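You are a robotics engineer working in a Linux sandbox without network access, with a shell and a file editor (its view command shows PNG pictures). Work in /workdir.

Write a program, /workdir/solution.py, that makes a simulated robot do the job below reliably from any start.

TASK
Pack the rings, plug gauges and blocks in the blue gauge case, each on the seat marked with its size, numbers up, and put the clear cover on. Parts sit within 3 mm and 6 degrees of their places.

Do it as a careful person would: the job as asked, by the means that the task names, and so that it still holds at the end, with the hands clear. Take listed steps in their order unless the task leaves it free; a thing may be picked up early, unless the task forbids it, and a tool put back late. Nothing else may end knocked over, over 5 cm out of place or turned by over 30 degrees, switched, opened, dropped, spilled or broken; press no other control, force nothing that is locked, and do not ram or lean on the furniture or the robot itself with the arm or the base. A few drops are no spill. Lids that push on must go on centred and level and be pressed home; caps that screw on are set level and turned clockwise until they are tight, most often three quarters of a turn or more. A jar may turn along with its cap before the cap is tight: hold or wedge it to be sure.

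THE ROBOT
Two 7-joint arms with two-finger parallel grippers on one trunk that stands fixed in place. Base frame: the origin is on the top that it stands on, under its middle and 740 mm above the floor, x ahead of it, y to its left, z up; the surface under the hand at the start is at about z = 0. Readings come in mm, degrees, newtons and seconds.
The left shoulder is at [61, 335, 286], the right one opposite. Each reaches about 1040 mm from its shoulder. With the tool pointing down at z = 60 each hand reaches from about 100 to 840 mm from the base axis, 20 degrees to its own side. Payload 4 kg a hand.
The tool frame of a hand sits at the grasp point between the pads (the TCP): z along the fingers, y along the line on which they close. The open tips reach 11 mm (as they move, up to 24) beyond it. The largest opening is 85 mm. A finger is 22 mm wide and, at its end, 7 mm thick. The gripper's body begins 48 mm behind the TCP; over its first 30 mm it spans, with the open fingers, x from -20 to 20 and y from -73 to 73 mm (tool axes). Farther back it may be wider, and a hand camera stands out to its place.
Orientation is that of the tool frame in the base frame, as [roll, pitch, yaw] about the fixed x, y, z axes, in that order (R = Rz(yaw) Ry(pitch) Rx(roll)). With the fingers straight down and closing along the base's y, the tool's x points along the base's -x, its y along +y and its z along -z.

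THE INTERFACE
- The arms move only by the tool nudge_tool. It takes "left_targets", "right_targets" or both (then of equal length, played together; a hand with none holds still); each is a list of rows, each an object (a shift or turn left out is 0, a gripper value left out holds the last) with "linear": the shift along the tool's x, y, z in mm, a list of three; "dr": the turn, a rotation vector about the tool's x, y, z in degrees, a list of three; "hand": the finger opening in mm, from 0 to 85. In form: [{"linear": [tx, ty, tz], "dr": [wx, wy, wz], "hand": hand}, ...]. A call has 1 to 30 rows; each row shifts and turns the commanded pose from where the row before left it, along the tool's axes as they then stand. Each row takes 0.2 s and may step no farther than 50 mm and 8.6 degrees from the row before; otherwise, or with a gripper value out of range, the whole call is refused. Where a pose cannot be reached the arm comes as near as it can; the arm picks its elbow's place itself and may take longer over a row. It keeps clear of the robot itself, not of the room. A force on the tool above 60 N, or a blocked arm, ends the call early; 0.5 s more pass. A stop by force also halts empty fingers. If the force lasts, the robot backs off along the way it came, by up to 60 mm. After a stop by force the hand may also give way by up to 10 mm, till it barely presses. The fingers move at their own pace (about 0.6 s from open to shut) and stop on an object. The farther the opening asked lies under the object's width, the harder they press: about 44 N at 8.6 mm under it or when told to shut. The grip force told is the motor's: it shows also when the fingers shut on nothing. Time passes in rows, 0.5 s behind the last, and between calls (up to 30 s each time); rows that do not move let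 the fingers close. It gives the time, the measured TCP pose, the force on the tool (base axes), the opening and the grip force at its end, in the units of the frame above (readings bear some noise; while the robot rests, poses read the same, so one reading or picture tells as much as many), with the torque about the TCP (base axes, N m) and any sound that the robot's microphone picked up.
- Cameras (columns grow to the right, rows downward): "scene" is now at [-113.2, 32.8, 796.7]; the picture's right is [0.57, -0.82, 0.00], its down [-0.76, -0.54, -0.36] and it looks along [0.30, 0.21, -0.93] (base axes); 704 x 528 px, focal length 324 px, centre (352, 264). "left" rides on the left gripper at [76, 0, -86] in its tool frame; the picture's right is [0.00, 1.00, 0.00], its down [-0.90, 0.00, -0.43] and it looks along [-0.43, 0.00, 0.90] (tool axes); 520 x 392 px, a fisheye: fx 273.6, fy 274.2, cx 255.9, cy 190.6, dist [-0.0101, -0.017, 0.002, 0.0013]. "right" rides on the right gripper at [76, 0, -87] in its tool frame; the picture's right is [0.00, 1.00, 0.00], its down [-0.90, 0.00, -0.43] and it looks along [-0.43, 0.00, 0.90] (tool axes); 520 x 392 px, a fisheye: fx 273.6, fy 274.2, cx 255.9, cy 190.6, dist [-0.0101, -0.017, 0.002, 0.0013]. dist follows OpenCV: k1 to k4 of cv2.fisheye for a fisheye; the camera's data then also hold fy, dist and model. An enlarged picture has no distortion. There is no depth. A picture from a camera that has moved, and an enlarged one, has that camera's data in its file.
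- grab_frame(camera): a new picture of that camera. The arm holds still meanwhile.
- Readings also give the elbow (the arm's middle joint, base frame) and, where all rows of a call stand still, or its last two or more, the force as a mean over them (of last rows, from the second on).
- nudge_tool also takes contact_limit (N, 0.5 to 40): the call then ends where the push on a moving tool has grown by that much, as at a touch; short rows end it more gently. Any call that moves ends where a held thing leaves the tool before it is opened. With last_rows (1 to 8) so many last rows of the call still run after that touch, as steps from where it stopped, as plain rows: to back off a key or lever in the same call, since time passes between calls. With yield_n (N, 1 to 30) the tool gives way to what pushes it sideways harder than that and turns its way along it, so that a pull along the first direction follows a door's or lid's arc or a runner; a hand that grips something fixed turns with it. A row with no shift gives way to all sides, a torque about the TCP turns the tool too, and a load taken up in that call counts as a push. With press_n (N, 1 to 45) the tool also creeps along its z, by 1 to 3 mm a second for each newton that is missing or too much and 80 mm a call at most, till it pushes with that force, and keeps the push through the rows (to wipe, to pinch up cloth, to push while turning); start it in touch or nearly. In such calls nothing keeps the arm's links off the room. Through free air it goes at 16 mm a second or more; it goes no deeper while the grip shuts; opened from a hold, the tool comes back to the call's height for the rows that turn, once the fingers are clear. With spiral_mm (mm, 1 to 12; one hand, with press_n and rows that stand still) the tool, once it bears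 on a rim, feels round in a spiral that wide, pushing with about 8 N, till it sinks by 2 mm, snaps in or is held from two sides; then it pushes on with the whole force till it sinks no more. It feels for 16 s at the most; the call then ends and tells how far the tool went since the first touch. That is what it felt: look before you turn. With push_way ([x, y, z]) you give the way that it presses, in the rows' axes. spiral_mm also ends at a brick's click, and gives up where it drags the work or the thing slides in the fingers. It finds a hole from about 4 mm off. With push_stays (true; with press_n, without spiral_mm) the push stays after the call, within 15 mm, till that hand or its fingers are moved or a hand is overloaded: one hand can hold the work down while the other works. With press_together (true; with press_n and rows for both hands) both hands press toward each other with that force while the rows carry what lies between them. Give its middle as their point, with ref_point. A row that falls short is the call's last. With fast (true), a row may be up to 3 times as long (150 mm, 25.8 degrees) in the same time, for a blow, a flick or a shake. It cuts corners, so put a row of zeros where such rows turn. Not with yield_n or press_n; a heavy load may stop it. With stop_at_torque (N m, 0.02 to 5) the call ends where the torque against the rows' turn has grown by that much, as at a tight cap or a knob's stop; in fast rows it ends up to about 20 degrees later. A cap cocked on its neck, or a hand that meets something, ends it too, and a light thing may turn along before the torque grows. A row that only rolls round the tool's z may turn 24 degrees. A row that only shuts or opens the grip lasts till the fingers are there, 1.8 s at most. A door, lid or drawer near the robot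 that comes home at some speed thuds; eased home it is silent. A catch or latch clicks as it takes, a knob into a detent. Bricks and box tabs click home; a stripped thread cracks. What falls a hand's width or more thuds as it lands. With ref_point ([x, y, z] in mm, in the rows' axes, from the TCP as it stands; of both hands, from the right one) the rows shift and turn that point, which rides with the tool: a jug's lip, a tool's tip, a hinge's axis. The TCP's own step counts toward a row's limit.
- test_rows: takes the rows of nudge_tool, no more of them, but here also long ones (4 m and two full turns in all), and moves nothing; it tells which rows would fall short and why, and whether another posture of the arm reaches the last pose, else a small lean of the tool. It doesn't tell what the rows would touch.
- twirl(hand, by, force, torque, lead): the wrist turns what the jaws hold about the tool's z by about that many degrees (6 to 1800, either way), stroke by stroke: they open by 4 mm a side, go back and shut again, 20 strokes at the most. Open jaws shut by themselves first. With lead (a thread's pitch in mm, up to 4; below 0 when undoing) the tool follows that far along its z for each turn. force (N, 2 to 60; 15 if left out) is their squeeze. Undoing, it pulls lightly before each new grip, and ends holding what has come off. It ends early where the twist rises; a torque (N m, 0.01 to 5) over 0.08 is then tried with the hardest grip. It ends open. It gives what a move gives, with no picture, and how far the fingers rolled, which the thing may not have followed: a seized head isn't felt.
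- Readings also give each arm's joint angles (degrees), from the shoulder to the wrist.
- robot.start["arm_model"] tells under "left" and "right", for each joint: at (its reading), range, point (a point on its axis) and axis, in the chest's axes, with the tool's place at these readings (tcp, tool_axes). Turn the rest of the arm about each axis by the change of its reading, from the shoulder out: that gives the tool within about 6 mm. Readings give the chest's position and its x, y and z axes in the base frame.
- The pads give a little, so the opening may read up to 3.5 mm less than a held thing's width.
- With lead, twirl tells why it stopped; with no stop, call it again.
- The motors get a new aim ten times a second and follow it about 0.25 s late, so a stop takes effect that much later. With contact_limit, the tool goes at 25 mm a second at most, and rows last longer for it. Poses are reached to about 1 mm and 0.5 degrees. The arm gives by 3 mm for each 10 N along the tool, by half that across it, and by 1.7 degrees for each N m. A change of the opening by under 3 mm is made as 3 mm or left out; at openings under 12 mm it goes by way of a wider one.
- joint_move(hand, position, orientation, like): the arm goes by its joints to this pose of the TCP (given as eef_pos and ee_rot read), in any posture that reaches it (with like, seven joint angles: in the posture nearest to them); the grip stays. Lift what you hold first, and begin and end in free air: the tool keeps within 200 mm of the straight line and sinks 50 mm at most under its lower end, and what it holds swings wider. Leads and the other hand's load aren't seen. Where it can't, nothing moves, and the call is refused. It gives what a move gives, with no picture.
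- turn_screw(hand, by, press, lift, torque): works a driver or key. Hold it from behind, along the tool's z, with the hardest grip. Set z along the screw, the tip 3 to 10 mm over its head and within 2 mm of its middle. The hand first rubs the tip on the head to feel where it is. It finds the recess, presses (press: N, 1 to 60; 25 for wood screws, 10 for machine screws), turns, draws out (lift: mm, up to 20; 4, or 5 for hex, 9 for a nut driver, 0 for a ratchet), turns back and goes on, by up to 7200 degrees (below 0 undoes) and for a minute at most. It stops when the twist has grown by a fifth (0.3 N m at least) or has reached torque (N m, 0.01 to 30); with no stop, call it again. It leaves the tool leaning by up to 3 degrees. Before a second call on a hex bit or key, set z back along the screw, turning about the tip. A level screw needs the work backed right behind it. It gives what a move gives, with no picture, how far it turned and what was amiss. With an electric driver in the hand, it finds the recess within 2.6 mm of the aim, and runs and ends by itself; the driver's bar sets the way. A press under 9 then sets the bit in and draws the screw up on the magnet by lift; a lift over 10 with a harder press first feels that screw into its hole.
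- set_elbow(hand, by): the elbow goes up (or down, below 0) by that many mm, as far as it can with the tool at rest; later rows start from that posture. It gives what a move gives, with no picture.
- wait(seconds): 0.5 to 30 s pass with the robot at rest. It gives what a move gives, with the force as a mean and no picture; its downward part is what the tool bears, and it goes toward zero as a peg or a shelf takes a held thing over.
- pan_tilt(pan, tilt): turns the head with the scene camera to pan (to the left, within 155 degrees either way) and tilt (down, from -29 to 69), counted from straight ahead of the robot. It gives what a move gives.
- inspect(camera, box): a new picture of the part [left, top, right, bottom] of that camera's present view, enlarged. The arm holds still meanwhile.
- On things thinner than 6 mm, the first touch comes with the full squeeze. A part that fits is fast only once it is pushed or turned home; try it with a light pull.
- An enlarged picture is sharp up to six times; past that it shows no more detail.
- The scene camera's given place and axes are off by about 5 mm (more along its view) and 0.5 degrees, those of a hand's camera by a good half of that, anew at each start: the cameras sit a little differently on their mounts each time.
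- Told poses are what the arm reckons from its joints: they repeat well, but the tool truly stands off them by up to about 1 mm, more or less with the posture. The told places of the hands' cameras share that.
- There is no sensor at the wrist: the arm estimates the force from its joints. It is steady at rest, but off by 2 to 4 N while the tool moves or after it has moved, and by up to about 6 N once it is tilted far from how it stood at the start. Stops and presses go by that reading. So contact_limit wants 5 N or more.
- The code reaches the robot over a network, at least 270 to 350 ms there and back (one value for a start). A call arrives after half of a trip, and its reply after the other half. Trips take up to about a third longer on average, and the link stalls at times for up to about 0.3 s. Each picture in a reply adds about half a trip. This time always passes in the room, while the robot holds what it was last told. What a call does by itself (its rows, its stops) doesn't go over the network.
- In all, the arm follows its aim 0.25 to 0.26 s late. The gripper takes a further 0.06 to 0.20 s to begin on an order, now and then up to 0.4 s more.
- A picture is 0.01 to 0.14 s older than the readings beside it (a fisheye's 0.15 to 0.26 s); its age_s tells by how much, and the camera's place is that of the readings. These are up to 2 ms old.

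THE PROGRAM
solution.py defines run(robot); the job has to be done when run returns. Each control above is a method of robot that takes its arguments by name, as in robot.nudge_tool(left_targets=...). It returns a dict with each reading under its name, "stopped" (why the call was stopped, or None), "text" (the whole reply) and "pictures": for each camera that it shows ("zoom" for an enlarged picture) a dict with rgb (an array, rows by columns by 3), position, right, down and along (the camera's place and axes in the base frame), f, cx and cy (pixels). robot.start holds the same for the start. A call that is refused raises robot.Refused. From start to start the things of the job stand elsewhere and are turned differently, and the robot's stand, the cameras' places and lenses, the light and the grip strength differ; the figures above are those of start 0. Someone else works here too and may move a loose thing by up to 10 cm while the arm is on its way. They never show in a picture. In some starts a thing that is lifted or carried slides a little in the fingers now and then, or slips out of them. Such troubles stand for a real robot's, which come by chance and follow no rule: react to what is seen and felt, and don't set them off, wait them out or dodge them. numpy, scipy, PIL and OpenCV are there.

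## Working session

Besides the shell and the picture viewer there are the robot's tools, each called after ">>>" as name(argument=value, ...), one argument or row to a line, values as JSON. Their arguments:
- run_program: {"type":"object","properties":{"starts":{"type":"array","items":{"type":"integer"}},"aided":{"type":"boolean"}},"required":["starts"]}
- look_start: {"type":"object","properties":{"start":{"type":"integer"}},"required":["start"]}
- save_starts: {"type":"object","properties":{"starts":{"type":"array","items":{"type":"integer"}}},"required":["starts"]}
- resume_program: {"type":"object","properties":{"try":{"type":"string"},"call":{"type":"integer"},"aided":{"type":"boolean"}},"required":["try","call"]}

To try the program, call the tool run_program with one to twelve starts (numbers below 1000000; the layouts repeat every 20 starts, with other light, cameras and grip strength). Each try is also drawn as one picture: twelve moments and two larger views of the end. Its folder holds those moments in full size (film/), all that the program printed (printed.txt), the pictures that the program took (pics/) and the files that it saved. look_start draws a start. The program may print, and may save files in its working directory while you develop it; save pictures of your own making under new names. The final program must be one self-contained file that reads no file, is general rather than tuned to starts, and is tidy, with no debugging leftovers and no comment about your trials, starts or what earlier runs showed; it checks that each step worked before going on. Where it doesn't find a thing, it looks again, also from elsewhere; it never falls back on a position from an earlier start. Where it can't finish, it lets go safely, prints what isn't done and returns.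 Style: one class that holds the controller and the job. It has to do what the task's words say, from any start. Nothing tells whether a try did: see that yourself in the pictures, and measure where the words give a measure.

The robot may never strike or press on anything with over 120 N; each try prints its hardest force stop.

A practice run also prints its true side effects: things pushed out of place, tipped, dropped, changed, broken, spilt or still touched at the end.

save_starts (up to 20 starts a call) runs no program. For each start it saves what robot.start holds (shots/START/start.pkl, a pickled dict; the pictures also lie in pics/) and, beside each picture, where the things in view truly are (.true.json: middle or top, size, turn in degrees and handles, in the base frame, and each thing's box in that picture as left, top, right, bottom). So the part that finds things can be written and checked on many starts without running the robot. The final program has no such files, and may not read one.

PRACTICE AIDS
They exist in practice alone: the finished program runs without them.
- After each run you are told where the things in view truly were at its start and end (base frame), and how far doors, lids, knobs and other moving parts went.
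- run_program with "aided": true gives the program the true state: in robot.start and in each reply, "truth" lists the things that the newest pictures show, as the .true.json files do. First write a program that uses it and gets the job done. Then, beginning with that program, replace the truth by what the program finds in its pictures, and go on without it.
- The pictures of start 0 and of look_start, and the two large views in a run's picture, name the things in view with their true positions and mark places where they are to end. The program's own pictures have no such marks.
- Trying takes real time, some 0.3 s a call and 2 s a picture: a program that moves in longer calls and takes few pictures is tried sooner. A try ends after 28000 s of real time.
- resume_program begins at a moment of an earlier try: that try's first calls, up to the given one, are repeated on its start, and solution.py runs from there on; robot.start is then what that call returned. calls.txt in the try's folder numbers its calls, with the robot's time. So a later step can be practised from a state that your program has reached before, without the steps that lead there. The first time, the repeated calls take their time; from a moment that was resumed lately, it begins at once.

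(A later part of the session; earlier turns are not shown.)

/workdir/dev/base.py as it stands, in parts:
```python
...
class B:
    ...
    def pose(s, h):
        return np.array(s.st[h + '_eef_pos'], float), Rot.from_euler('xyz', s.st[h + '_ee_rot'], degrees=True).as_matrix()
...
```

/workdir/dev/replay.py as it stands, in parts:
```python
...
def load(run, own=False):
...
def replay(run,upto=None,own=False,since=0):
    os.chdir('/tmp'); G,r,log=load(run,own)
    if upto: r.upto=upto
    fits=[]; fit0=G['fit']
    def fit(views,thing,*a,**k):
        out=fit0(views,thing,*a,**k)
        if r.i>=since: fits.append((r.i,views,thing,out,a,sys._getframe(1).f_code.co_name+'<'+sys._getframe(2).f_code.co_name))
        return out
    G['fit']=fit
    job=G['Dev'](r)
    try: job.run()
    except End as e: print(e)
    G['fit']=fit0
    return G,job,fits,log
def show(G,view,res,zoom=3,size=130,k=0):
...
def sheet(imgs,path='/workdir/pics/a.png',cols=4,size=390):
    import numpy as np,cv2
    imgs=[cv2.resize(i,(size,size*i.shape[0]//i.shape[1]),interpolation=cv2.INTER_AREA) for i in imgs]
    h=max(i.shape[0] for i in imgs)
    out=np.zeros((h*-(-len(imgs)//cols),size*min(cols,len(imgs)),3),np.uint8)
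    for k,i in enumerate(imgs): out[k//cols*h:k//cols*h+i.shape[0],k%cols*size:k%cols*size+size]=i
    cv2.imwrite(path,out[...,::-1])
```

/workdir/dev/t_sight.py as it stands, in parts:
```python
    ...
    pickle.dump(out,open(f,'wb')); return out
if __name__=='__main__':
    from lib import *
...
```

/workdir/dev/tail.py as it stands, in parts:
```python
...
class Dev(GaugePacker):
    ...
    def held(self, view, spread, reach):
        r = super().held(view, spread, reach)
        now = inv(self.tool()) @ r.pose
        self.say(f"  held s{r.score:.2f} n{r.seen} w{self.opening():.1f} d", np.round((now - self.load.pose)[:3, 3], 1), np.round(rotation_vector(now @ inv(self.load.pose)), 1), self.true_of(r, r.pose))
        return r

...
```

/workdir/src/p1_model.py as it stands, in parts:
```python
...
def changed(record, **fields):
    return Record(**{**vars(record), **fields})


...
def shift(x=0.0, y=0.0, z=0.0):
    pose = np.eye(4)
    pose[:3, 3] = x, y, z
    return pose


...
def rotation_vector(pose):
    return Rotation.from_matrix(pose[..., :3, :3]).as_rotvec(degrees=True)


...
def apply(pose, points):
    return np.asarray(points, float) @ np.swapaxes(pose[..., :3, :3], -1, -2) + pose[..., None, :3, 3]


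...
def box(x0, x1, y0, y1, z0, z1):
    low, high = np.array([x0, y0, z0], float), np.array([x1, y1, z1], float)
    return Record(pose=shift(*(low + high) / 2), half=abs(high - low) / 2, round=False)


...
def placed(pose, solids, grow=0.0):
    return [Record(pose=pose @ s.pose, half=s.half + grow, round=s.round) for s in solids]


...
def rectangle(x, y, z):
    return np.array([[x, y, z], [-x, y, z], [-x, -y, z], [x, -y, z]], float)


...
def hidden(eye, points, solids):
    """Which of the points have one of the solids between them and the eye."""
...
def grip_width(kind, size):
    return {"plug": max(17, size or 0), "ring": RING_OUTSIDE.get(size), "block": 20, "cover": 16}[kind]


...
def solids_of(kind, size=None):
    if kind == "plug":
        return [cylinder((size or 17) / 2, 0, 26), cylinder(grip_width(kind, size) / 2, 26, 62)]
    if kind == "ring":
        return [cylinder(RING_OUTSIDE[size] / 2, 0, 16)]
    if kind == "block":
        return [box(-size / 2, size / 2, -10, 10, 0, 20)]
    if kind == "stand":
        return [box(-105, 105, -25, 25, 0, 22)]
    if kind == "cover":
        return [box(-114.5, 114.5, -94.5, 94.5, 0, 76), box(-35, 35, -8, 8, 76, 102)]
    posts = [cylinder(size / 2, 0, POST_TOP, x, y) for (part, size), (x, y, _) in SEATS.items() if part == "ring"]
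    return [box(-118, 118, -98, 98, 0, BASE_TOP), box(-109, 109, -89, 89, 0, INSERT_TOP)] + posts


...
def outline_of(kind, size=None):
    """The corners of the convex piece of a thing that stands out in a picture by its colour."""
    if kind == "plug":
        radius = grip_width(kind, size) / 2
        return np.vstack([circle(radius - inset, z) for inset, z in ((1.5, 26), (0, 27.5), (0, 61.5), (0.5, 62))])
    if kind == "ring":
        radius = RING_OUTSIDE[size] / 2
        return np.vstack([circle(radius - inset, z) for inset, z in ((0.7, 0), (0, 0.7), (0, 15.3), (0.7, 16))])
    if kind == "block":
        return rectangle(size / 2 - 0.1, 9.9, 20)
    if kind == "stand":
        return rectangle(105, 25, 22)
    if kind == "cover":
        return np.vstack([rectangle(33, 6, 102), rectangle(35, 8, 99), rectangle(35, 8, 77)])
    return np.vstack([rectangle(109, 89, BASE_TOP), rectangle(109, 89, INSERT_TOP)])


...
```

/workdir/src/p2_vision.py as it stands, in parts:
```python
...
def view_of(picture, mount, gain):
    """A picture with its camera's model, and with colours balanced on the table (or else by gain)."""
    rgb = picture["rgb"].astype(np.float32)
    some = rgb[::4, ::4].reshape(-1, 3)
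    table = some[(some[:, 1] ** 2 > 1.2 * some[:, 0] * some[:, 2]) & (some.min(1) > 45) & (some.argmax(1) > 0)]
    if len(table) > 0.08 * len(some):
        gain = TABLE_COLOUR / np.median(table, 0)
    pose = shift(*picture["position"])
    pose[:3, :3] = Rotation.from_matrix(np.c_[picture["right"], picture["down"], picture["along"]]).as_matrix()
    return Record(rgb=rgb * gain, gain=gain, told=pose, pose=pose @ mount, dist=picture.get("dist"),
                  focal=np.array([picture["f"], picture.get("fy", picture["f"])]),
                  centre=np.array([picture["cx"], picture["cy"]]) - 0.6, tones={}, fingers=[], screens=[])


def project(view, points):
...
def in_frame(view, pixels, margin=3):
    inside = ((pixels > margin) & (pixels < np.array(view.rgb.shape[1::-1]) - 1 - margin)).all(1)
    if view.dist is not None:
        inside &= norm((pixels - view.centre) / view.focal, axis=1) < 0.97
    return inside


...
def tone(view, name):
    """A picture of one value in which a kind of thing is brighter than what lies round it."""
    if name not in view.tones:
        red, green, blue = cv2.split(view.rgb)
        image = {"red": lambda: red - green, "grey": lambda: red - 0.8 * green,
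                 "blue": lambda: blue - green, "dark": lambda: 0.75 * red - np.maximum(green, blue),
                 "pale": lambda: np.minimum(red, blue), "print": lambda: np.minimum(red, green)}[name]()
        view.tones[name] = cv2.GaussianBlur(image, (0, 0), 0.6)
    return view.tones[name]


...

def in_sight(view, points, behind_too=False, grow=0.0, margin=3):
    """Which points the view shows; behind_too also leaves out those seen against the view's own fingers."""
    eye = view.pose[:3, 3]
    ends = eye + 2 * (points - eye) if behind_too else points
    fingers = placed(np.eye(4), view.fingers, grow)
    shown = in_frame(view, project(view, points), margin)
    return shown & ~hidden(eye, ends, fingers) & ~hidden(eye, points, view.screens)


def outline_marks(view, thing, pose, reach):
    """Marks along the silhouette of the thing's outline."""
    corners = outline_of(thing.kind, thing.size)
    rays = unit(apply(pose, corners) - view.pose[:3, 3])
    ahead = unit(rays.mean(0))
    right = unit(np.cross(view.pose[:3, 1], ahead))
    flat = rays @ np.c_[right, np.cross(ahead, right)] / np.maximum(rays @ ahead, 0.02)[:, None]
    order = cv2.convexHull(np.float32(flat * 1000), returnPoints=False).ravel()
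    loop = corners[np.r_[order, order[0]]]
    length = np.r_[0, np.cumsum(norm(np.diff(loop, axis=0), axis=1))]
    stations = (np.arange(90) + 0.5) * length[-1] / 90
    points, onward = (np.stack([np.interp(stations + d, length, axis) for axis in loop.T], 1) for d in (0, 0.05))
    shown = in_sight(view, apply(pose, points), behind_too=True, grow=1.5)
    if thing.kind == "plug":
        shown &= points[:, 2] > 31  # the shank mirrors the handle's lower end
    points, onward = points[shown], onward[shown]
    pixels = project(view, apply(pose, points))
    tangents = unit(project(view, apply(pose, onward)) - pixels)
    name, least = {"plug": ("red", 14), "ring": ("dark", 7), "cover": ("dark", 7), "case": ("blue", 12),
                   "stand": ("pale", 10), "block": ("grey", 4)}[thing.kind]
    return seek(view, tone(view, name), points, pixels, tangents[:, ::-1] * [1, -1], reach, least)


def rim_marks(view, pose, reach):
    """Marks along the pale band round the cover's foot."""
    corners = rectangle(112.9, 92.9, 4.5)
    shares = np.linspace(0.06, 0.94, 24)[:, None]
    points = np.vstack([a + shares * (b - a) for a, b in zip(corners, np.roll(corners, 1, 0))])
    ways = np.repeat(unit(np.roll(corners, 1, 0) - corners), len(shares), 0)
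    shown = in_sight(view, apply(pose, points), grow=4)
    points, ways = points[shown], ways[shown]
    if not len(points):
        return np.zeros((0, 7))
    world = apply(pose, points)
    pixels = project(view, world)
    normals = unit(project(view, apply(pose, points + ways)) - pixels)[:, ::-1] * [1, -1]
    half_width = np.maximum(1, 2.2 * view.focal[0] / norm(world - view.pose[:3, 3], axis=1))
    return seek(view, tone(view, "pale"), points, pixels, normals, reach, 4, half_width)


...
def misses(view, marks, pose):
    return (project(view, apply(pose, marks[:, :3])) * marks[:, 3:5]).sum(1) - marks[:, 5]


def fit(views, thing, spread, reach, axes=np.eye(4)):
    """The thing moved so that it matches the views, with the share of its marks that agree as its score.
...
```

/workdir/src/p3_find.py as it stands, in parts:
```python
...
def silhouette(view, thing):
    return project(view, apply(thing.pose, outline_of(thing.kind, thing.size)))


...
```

View /workdir/pics/a.png

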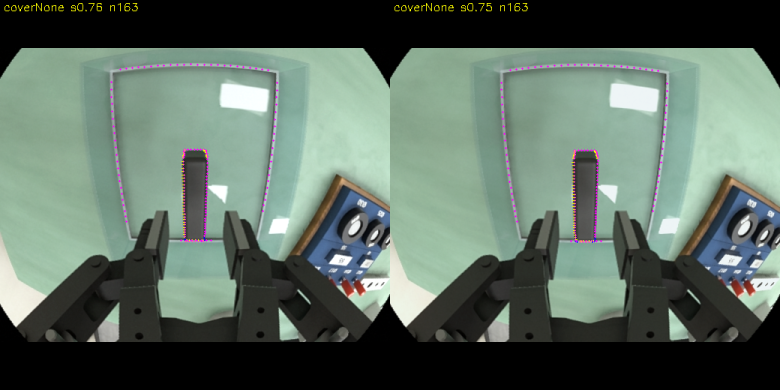

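```bash
cd /workdir; grep -E "calibr|lined|held|insert|stopped" runs/013_start7/dev.txt | sed 's/the force on the tool.*//' | cut -c1-150 | head -60
```

```text
[22 37s] calibrated left [3.0, 0.2, 1.8] r[-0.2, -0.2, -0.2] case [315.1, -200.8, 0.0] r[-0.0, -0.0, -90.1] [12, 14, 17, 20]
[29 45s] lined up block 40 left tilt 0 cost 0.9 direct True [177.5 -19.9   0. ] TRUE-EST [-0.5, 0.9, 0.0] tilt 0 (est 0.0) dyaw 0.8 [ 51.  20. -26. 11
[35 54s]   held s0.96 n53 w40.0 d [0.2 0.  0. ] [ 0.  0. -0.] TRUE-EST [-0.1, 1.1, -0.0] tilt 0 (est 0.0) dyaw -0.1
[39 60s]   held s0.83 n53 w40.0 d [ 0.2 -0.  -0. ] [-0. -0.  0.] TRUE-EST [-1.5, 0.6, 0.3] tilt 0 (est 0.4) dyaw 0.2
[39 60s]   fit insert case s0.99 n80 labels 6 moved [-0.4, 0.5, 0.5] r[0.0, -0.0, -0.1]
[41 64s]   stopped: stopped in row 5 (left hand): 
[43 66s]   held s0.85 n53 w40.0 d [ 0.1 -0.  -0. ] [-0. -0.  0.] TRUE-EST [-1.1, 0.4, -0.1] tilt 0 (est 0.2) dyaw 0.3
[43 66s]   fit insert case s1.00 n82 labels 6 moved [-0.4, 0.4, 0.6] r[0.0, -0.0, -0.0]
[45 70s]   inserted; foot-seat [ 0.1 -0.2 -0.6] seat shift [0.4 0.4 0.6] F [-1.2, 1.4, -1.8]
[55 78s] lined up block 55 left tilt 0 cost 0.0 direct True [608.3 188.6   0. ] TRUE-EST [-1.3, 0.4, 0.0] tilt 0 (est 0.0) dyaw 0.4 [  8.  41. -12.  7
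[61 87s]   held s0.96 n30 w20.1 d [-0.1  0.3  0. ] [-0.  0.  0.] TRUE-EST [-0.6, 1.1, -0.0] tilt 0 (est 0.0) dyaw 0.2
[65 94s]   held s0.83 n25 w20.1 d [-0.6 -0.3  0. ] [ 0. -0. -0.] TRUE-EST [-0.1, 0.6, 0.8] tilt 0 (est 0.4) dyaw 0.2
[65 94s]   fit insert case s1.00 n62 labels 3 moved [0.2, -0.1, 0.5] r[-0.0, -0.0, 0.0]
[67 98s]   stopped: stopped in row 5 (left hand): 
[69 100s]   held s0.77 n26 w20.1 d [ 0.6 -0.2  0. ] [-0.  0. -0.] TRUE-EST [-0.6, 0.8, 0.1] tilt 0 (est 0.2) dyaw 0.2
[69 100s]   fit insert case s1.00 n63 labels 3 moved [0.4, 0.2, 0.1] r[0.0, -0.0, -0.0]
[71 104s]   inserted; foot-seat [ 0.4  0.1 -0.2] seat shift [ 0.2 -0.4  0.1] F [-0.1, 0.5, -1.4]
[82 112s] lined up plug 12 left tilt 15 cost 0.5 direct True [201.   53.9   0. ] TRUE-EST [0.0, 0.1, 0.0] tilt 0 (est 0.0) [ 51.  25. -15.  98.   5.  
[88 122s]   held s0.40 n10 w16.7 d [ 0.1 -0.5  0. ] [-0. -0.  0.] TRUE-EST [-1.6, 1.0, 0.0] tilt 1 (est 0.0)
[92 127s]   held s0.35 n9 w16.7 d [-0.4 -0.2 -0. ] [ 0. -0. -0.] TRUE-EST [-0.6, 0.0, 0.4] tilt 1 (est 0.2)
[92 127s]   held s0.35 n9 w16.7 d [-0.3 -0.1 -0.3] [ 0.  -0.2  0. ] TRUE-EST [-0.8, 0.3, 0.1] tilt 1 (est 0.5)
[92 127s]   fit insert case s1.00 n88 labels 7 moved [-0.3, 0.5, 0.7] r[-0.0, -0.0, -0.1]
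[94 132s]   inserted; foot-seat [ 0.2 -0.4 -0.6] seat shift [0.6 0.2 0.7] F [-2.0, 1.3, -0.5]
[105 139s] lined up plug 17 left tilt 0 cost 0.2 direct True [377.9  -1.1   0. ] TRUE-EST [-0.9, 0.1, 0.0] tilt 0 (est 0.0) [ 47.  25.   1.  93.  -1. 
[111 148s]   held s0.31 n8 w16.7 d [ 0.3 -0.2  0. ] [-0. -0. -0.] TRUE-EST [-1.4, 0.5, -0.0] tilt 0 (est 0.0)
[115 155s]   held s0.20 n5 w16.7 d [0.1 0.3 0. ] [ 0. -0.  0.] TRUE-EST [-0.7, 0.7, -0.0] tilt 0 (est 0.3)
[115 155s]   held s0.20 n5 w16.7 d [-0.1  0.2  0.2] [ 0. -0.  0.] TRUE-EST [-0.5, 0.6, 0.2] tilt 0 (est 0.3)
[115 155s]   fit insert case s1.00 n63 labels 2 moved [-0.0, 0.5, 0.2] r[0.0, -0.0, -0.1]
[117 159s]   stopped: stopped in row 7 (left hand): 
[119 161s]   held s0.32 n8 w16.7 d [0.5 0.2 0. ] [ 0. -0. -0.] TRUE-EST [-1.0, -0.2, -0.3] tilt 0 (est 0.1)
[119 161s]   held s0.32 n8 w16.7 d [-0.1  0.1  0.5] [ 0.  -0.1 -0. ] TRUE-EST [-0.5, -0.1, 0.2] tilt 0 (est 0.1)
[119 161s]   fit insert case s1.00 n63 labels 2 moved [-0.1, 0.7, -0.0] r[0.0, -0.0, -0.0]
[121 165s]   stopped: stopped in row 7 (left hand): 
[122 183s]   inserted; foot-seat [ 0.6 -2.1 -1.8] seat shift [ 0.7  0.1 -0. ] F [3.5, -1.7, 6.8]
[135 194s] lined up plug 14 left tilt 0 cost 0.1 direct True [476.  -8.   0.] TRUE-EST [-0.0, 0.0, 0.0] tilt 0 (est 0.0) [ 40.  35.   2.  76.  -1.  69
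[141 204s]   held s0.24 n6 w16.7 d [ 0.3 -0.4  0. ] [-0. -0. -0.] TRUE-EST [-1.1, 0.2, -0.0] tilt 0 (est 0.0)
[145 210s]   held s0.35 n9 w16.7 d [ 0.9 -0.9  0. ] [-0. -0. -0.] TRUE-EST [-1.2, 1.1, -0.4] tilt 0 (est 0.2)
[145 210s]   held s0.39 n10 w16.7 d [-0.3 -0.8  0.8] [-0.  -0.3 -0. ] TRUE-EST [-0.6, 0.3, 0.4] tilt 0 (est 0.3)
[145 210s]   fit insert case s1.00 n73 labels 4 moved [1.2, 2.0, 0.5] r[-0.0, -0.0, -0.8]
[147 214s]   inserted; foot-seat [-0.  -0.  -0.8] seat shift [ 2.4 -2.1  0.5] F [-1.4, 1.3, -0.8]
[158 222s] lined up plug 20 left tilt 0 cost 0.8 direct True [543.6  39.9   0. ] TRUE-EST [-0.6, 1.1, 0.0] tilt 0 (est 0.0) [28. 39. -6. 69.  4. 72. -
[164 232s]   held s0.36 n9 w19.5 d [ 0.4 -0.4  0. ] [-0. -0.  0.] TRUE-EST [-1.6, 0.3, 0.0] tilt 0 (est 0.0)
[168 238s]   held s0.28 n7 w19.5 d [-0.1 -0.4  0. ] [-0. -0.  0.] TRUE-EST [-0.7, 1.3, 0.3] tilt 0 (est 0.3)
[168 238s]   held s0.28 n7 w19.5 d [-0.2 -0.3 -0. ] [-0.  -0.1  0. ] TRUE-EST [-0.6, 1.3, 0.3] tilt 0 (est 0.3)
[168 238s]   fit insert case s0.98 n49 labels 1 moved [1.4, 1.9, 0.3] r[-0.0, -0.0, -0.7]
[170 243s]   inserted; foot-seat [-0.  -0.3  1.2] seat shift [ 0.9 -2.2  0.3] F [-2.5, 3.8, 2.3]
[180 251s] lined up ring 25 left tilt 0 cost 0.6 direct True [324.3 101.    0. ] TRUE-EST [-0.3, 1.0, 0.0] tilt 0 (est 0.0) [ 18.  19. -29. 115.  12. 
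[186 261s]   held s0.73 n56 w48.7 d [ 0.2 -0.7  0. ] [ 0.  0. -0.] TRUE-EST [-0.4, 1.3, 0.0] tilt 0 (est 0.0)
[190 267s]   held s0.93 n55 w48.7 d [-0.9 -0.3  0. ] [-0. -0.  0.] TRUE-EST [-0.1, 1.1, -0.2] tilt 0 (est 0.4)
[190 267s]   fit insert case s1.00 n71 labels 5 moved [1.1, 1.2, 0.0] r[-0.0, 0.0, -0.8]
[192 271s]   inserted; foot-seat [ 0.4  0.3 -0. ] seat shift [ 1.3 -0.5  0. ] F [-0.6, 2.2, 0.4]
[202 278s] lined up ring 30 left tilt 0 cost 0.3 direct True [286.8  14.7   0. ] TRUE-EST [0.2, 0.3, 0.0] tilt 0 (est 0.0) [ 34.  23. -27. 109.  13.  
[208 288s]   held s0.74 n58 w54.9 d [ 0.2 -0.5  0. ] [-0.  0.  0.] TRUE-EST [-0.2, 0.8, -0.0] tilt 0 (est 0.0)
[212 294s]   held s0.77 n58 w54.9 d [-0.4 -0.4 -0. ] [-0.  0. -0.] TRUE-EST [-0.6, 0.8, -0.2] tilt 0 (est 0.0)
[212 294s]   fit insert case s1.00 n54 labels 2 moved [1.6, 1.2, 0.1] r[-0.0, 0.0, -0.8]
[214 298s]   inserted; foot-seat [0.1 0.4 0.3] seat shift [ 0.3 -0.9  0.1] F [0.4, 0.4, 0.5]
[224 307s] lined up ring 20 left tilt 0 cost 0.2 direct True [475.6 229.9   0. ] TRUE-EST [-0.6, 1.1, 0.0] tilt 0 (est 0.0) [ 13.  24.  -0. 102.  -0. 
[230 317s]   held s0.84 n57 w45.0 d [0.2 0.3 0. ] [-0.  0. -0.] TRUE-EST [-1.1, 0.8, -0.0] tilt 0 (est 0.0)
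[231 319s]   stopped: stopped in row 5 (left hand): the held thing left the tool; the commanded pose is now the measured one
[246 329s] lined up ring 20 left tilt 0 cost 0.2 direct True [475.3 213.5   0. ] TRUE-EST [-0.3, 0.5, 0.0] tilt 0 (est 0.0) [ 20.  25.   6. 101.  -3. 
```

```bash
cd /workdir; python3 - <<'E'
p='src/p1_model.py'; s=open(p).read()
s=s.replace('"block": 20, "cover": 16}[kind]','"block": 20, "cover": 18}[kind]').replace('box(-35, 35, -8, 8, 76, 102)','box(-35, 35, -9, 9, 76, 102)')
s=s.replace('rectangle(33, 6, 102), rectangle(35, 8, 99), rectangle(35, 8, 77)','rectangle(33, 7, 102), rectangle(35, 9, 99), rectangle(35, 9, 77)')
open(p,'w').write(s)
p='src/p2_vision.py'; s=open(p).read()
s=s.replace('"red": lambda: red - green,','"red": lambda: red - np.maximum(green, 45),')
s=s.replace('''    if thing.kind == "plug":
        shown &= points[:, 2] > 31  # the shank mirrors the handle's lower end
''','''    if thing.kind == "plug":  # its ends stand out against the fingers, but its sides lie in their shadow
        shown |= (abs(points[:, 2] - 44) > 16.4) & in_sight(view, apply(pose, points), grow=1.5)
''')
open(p,'w').write(s)
E
cd dev; cat > t_held.py <<'E'
"""cache the views of held()/take/insert/pack fits of a run, then refit with the current source"""
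import sys,os,copy; from replay import *
import numpy as np
def cache(run):
    f=f'/tmp/fits_{run}.pkl'
    if os.path.exists(f): return pickle.load(open(f,'rb'))
    try: G,job,fits,log=replay(run,None,True)
    except ValueError: raise
    out=[]
    for i,views,thing,res,a,who in fits:
        if 'explain' in who or 'genexpr' in who: continue
        v=copy.copy(views[0]); v.tones={}; v.rgb=v.rgb.astype(np.float16); out.append((i,v,copy.deepcopy(thing),a,who,res.score))
    pickle.dump(out,open(f,'wb')); return out
if __name__=='__main__':
    from lib import *
    import lib
    imgs=[]
    for run in sys.argv[1].split(','):
        last=None
        for i,v,thing,a,who,old in cache(run):
            if thing.kind!=sys.argv[2] or sys.argv[3] not in who or i==last: continue
            last=i; v.rgb=v.rgb.astype(np.float32)
            if len(sys.argv)>4: a=(eval(sys.argv[4]),)+tuple(a[1:])
            r=fit([v],thing,*a); ax=a[2] if len(a)>2 else np.eye(4); d=inv(ax)@r.pose; d0=inv(ax)@thing.pose
            print(run,i,who,f'{thing.size} s{old:.2f}->{r.score:.2f} n{r.seen} foot',np.round((d-d0)[:3,3],1),np.round(rotation_vector(d@inv(d0)),1))
            s=np.ptp(silhouette(v,r),axis=0).max()*1.35; imgs.append(show(vars(lib),v,r,260/s,s))
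    if imgs: sheet(imgs[:18],cols=6,size=260)
E
sed -i 's/    except End as e: print(e)/    except (End,ValueError) as e: print(e)/' replay.py
python3 t_held.py 013_start7,013_start5 plug held "[2,1.5,1,LOCKED,3,LOCKED]" | grep -v Trying;  python3 t_sight.py 012 99 | grep -v Trying; python3 t_held.py 013_start7,013_start5 plug held "[2,1.5,1,LOCKED,3,LOCKED]" >/dev/null
```

```text
too many setbacks
013_start7 88 held<held 12 s0.40->0.84 n23 foot [-1.5 -0.1  0.6] [-0.  -1.6  0. ]
013_start7 92 held<held 12 s0.35->0.81 n21 foot [-1.6  0.2  0.3] [-0.  -1.2  0. ]
013_start7 111 held<held 17 s0.31->0.80 n21 foot [-1.6 -0.1  0.1] [ 0.  -1.6  0. ]
013_start7 115 held<held 17 s0.20->0.70 n19 foot [-1.5  0.   0.1] [ 0.  -1.4 -0. ]
013_start7 119 held<held 17 s0.32->0.84 n21 foot [-1.3  0.1  0.1] [ 0.  -1.4  0. ]
013_start7 141 held<held 14 s0.24->0.65 n19 foot [-0.7  0.   0. ] [-0.  -0.7 -0. ]
013_start7 145 held<held 14 s0.35->0.86 n22 foot [-1.1 -0.7  0.3] [-0.  -1.8 -0. ]
013_start7 164 held<held 20 s0.36->0.88 n22 foot [-1.6 -0.3  0.2] [-0.  -1.8 -0. ]
013_start7 168 held<held 20 s0.28->0.87 n22 foot [-2.  -0.4  0.2] [-0.  -1.9 -0. ]
too many setbacks
013_start5 98 held<held 12 s0.43->0.90 n24 foot [-1.5  0.7  0.5] [ 0.  -1.4 -0. ]
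013_start5 102 held<held 12 s0.34->0.92 n24 foot [-2.   1.   0.3] [ 0.  -1.3 -0. ]
013_start5 121 held<held 14 s0.48->0.91 n24 foot [-1.9  0.1  0.8] [ 0. -2. -0.]
013_start5 139 held<held 14 s0.24->0.65 n18 foot [-2.4  0.1  0.8] [ 0.  -2.1 -0. ]
013_start5 143 held<held 14 s0.16->0.67 n17 foot [-2.9  0.2  0.4] [-0.  -1.6  0. ]
013_start5 162 held<held 17 s0.20->0.63 n17 foot [-1.7  0.8  0.1] [ 0.  -1.6 -0. ]
013_start5 166 held<held 17 s0.20->0.67 n18 foot [-1.7  0.7 -0. ] [ 0.  -1.1 -0. ]
013_start5 185 held<held 20 s0.24->0.80 n21 foot [-1.7  0.5  0.2] [-0.  -1.7 -0. ]
013_start5 189 held<held 20 s0.08->0.63 n21 foot [-0.7  1.2 -0.5] [-0.  1.  0.]
013_start5 193 held<held 20 s0.08->0.58 n19 foot [2.1 1.1 0.2] [-0.   0.7  0. ]
plug 34 [0.84 0.87 0.91 0.93]
ring 32 [0.93 0.94 0.95 0.98]
block 15 [0.89 0.93 0.94 0.99]
cover 1 [0.62 0.62 0.62 0.62]
stand 15 [0.99 1.   1.   1.  ]
case 2 [0.98 0.98 0.98 0.98]
```

View /workdir/pics/a.png

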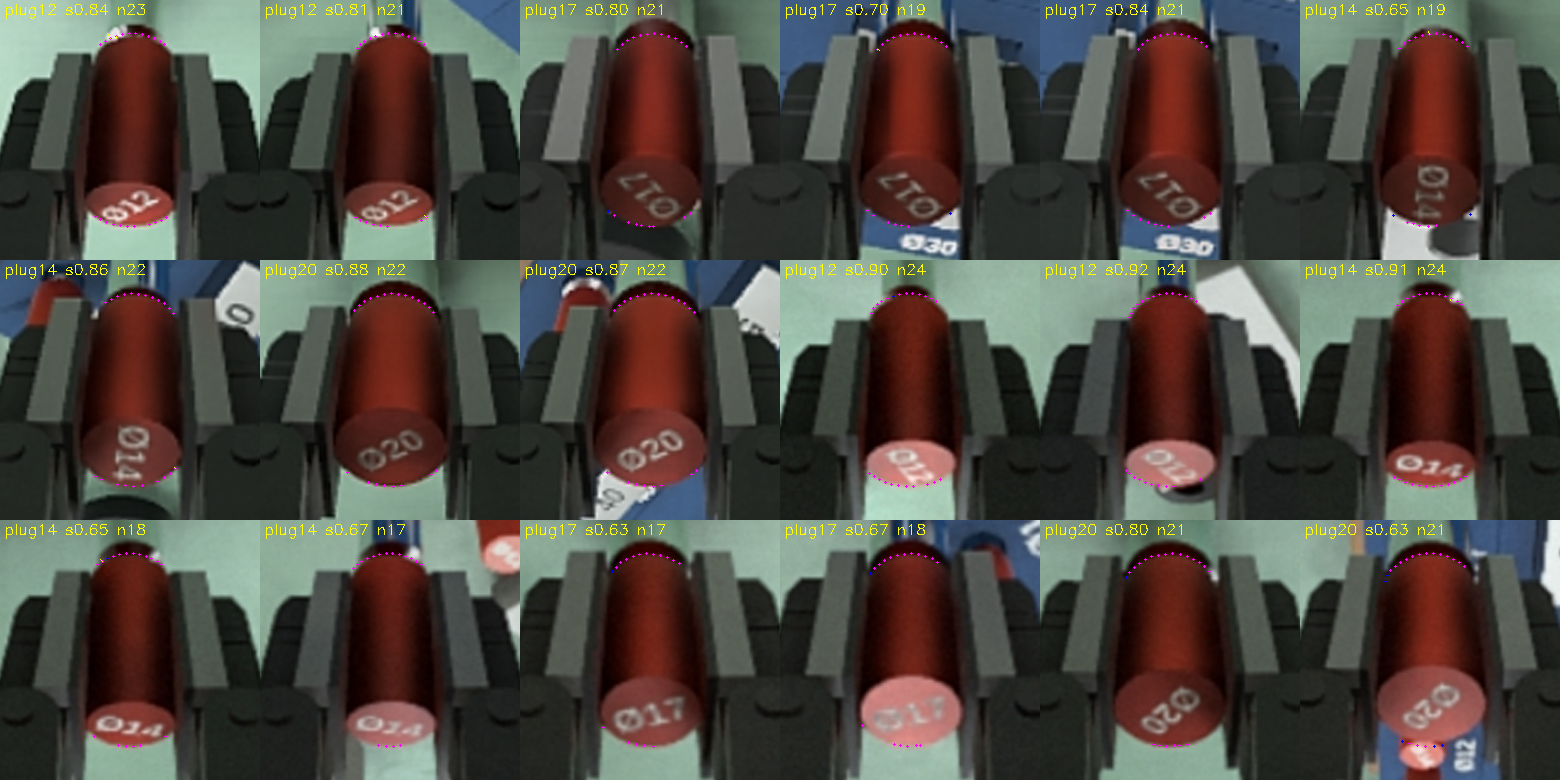

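```bash
cd /workdir; python3 - <<'E'
p='src/p1_model.py'; s=open(p).read()
s=s.replace('((1.5, 26), (0, 27.5), (0, 61.5), (0.5, 62))','((0, 28.2), (0, 61.5), (0.5, 62))')
open(p,'w').write(s)
p='src/p2_vision.py'; s=open(p).read()
old=s[s.index('def in_sight'):s.index('def outline_marks')]
new='''def in_sight(view, points, grow=0.0, margin=3):
    """Which of the points the view shows, with its own fingers taken as so much thicker."""
    screens = placed(np.eye(4), view.fingers, grow) + view.screens
    return in_frame(view, project(view, points), margin) & ~hidden(view.pose[:3, 3], points, screens)


def seen_against(view, points, solids):
    eye = view.pose[:3, 3]
    return hidden(eye, eye + 4 * (points - eye), placed(np.eye(4), solids, 1.5))


'''
s=s.replace(old,new)
old=s[s.index('    shown = in_sight(view, apply(pose, points), behind_too'):s.index('    points, onward = points[shown], onward[shown]')]
new='''    world = apply(pose, points)
    bright = (thing.kind == "plug") & (abs(points[:, 2] - 45) > 16.4)  # a plug's ends stand out even against the fingers
    shown = in_sight(view, world, -1) & (bright | ~seen_against(view, world, view.fingers))
    shown &= ~seen_against(view, world, view.lookalikes)
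'''
s=s.replace(old,new)
s=s.replace('''tones={}, fingers=[], screens=[])''','''tones={},
                  fingers=[], screens=[], lookalikes=[])''')
open(p,'w').write(s)
E
cd dev; sed -i 's/v.rgb=v.rgb.astype(np.float32)/v.rgb=v.rgb.astype(np.float32); v.lookalikes=getattr(v,"lookalikes",[])/' t_held.py t_sight.py
python3 t_held.py 013_start7,013_start5,013_start2 plug held "[2,1.5,1,LOCKED,3,LOCKED]" | grep -v Trying | cut -c1-100;  python3 t_sight.py 012 99 | grep -v Trying
```

```text
013_start7 88 held<held 12 s0.40->0.78 n40 foot [-0.7 -0.   0.3] [-0.  -1.1  0. ]
013_start7 92 held<held 12 s0.35->0.83 n40 foot [-0.7  0.3  0.1] [ 0.  -0.6  0. ]
013_start7 111 held<held 17 s0.31->0.69 n42 foot [-0.6 -0.1  0.1] [ 0.  -0.6 -0. ]
013_start7 115 held<held 17 s0.20->0.67 n42 foot [-0.3  0.  -0. ] [-0.  -0.2 -0. ]
013_start7 119 held<held 17 s0.32->0.67 n42 foot [-0.2 -0.   0. ] [-0.  -0.3 -0. ]
013_start7 141 held<held 14 s0.24->0.58 n42 foot [ 0.2 -0.1 -0.3] [-0. -0.  0.]
013_start7 145 held<held 14 s0.35->0.69 n40 foot [-0.1 -0.8  0.3] [-0.  -0.8 -0. ]
013_start7 164 held<held 20 s0.36->0.79 n45 foot [-0.9 -0.5 -0.1] [-0.  -1.4 -0. ]
013_start7 168 held<held 20 s0.28->0.74 n45 foot [-1.1 -0.7 -0. ] [-0.  -1.1 -0. ]
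013_start5 98 held<held 12 s0.43->0.89 n40 foot [-0.5  0.6  0.1] [ 0.  -0.5 -0. ]
013_start5 102 held<held 12 s0.34->0.90 n38 foot [-0.8  1.  -0.2] [ 0.  -0.4 -0. ]
013_start5 121 held<held 14 s0.48->0.86 n40 foot [-0.9  0.2  0.5] [ 0.  -1.2 -0. ]
013_start5 139 held<held 14 s0.24->0.82 n40 foot [-1.1  0.1  0.5] [ 0. -1. -0.]
013_start5 143 held<held 14 s0.16->0.93 n40 foot [-1.5  0.3  0. ] [ 0.  -0.4 -0. ]
013_start5 162 held<held 17 s0.20->0.67 n41 foot [-0.9  0.9  0.2] [ 0.  -0.7  0. ]
013_start5 166 held<held 17 s0.20->0.77 n41 foot [-0.8  0.7  0.1] [ 0. -0. -0.]
013_start5 185 held<held 20 s0.24->0.74 n45 foot [-0.9  0.7  0.2] [ 0.  -0.9  0. ]
013_start5 189 held<held 20 s0.08->0.68 n45 foot [-2.   1.1  0.2] [-0.  -1.1 -0. ]
013_start5 193 held<held 20 s0.08->0.49 n44 foot [-0.6  0.3  1.4] [-0.  -3.8 -0. ]
too many setbacks
013_start2 79 held<held 20 s0.23->0.88 n44 foot [-1.5  0.8  0.5] [ 0.  -1.7 -0. ]
013_start2 83 held<held 20 s0.22->0.89 n42 foot [-1.   1.1  0.3] [ 0.  -1.1 -0. ]
013_start2 102 held<held 17 s0.25->0.76 n41 foot [-0.2  0.5 -0. ] [-0.  -0.8 -0. ]
013_start2 106 held<held 17 s0.34->0.80 n40 foot [-0.7 -0.   0.8] [-0.  -1.8  0. ]
013_start2 125 held<held 14 s0.20->0.73 n41 foot [-0.6  0.3  0.2] [ 0.  -0.5  0. ]
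013_start2 129 held<held 14 s0.24->0.78 n39 foot [0.  1.1 0.1] [-0.  -0.8 -0. ]
013_start2 148 held<held 12 s0.30->0.89 n41 foot [-1.2  0.8  0.1] [-0.  -0.9 -0. ]
013_start2 152 held<held 12 s0.25->0.83 n41 foot [-0.7  0.8  0.1] [-0.  -0.2  0. ]
plug 34 [0.86 0.88 0.92 0.94]
ring 32 [0.93 0.94 0.95 0.98]
block 15 [0.89 0.93 0.94 0.99]
cover 1 [0.62 0.62 0.62 0.62]
stand 15 [0.99 1.   1.   1.  ]
case 2 [0.98 0.98 0.98 0.98]
```

```bash
cd /workdir/dev; sed -i 's/((0, 28.2), (0, 61.5)/((0, 28.4), (0, 61.5)/' ../src/p1_model.py; python3 - <<'E'
from t_held import *
from lib import *
import lib
imgs=[]
for run in ('013_start2','013_start5','013_start7'):
    for i,v,thing,a,who,old in [c for c in cache(run) if c[2].kind=='cover' and 'take' in c[4]][:1]:
        v.rgb=v.rgb.astype(np.float32); v.lookalikes=[]
        r=fit([v],thing,*a); m=r.marks[0]; e=misses(v,m,r.pose); h=m[:,2]>50
        print(run,old,r.score,r.seen,np.round((inv(thing.pose)@r.pose)[:3,3],1),'rim rms',np.sqrt((e[~h&(m[:,6]>0)]**2).mean()).round(2),(m[~h,6]>0).mean())
        imgs.append(show(vars(lib),v,changed(r,kind='ring',size=20,pose=r.pose@shift(z=85),marks=[m-np.r_[0,0,85,0,0,0,0]]),4,130))
sheet(imgs,cols=3,size=520)
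E
```

```text
013_start2 0.7636029217148286 0.7605034989764058 163 [-0.2  3.1  0.7] rim rms 0.15 1.0
013_start5 0.7872235959798835 0.7187013057154337 165 [0.2 0.5 1.2] rim rms 0.21 0.9333333333333333
013_start7 0.8170235735194018 0.8207225063085292 167 [-0.3  2.5  1. ] rim rms 0.14 1.0
```

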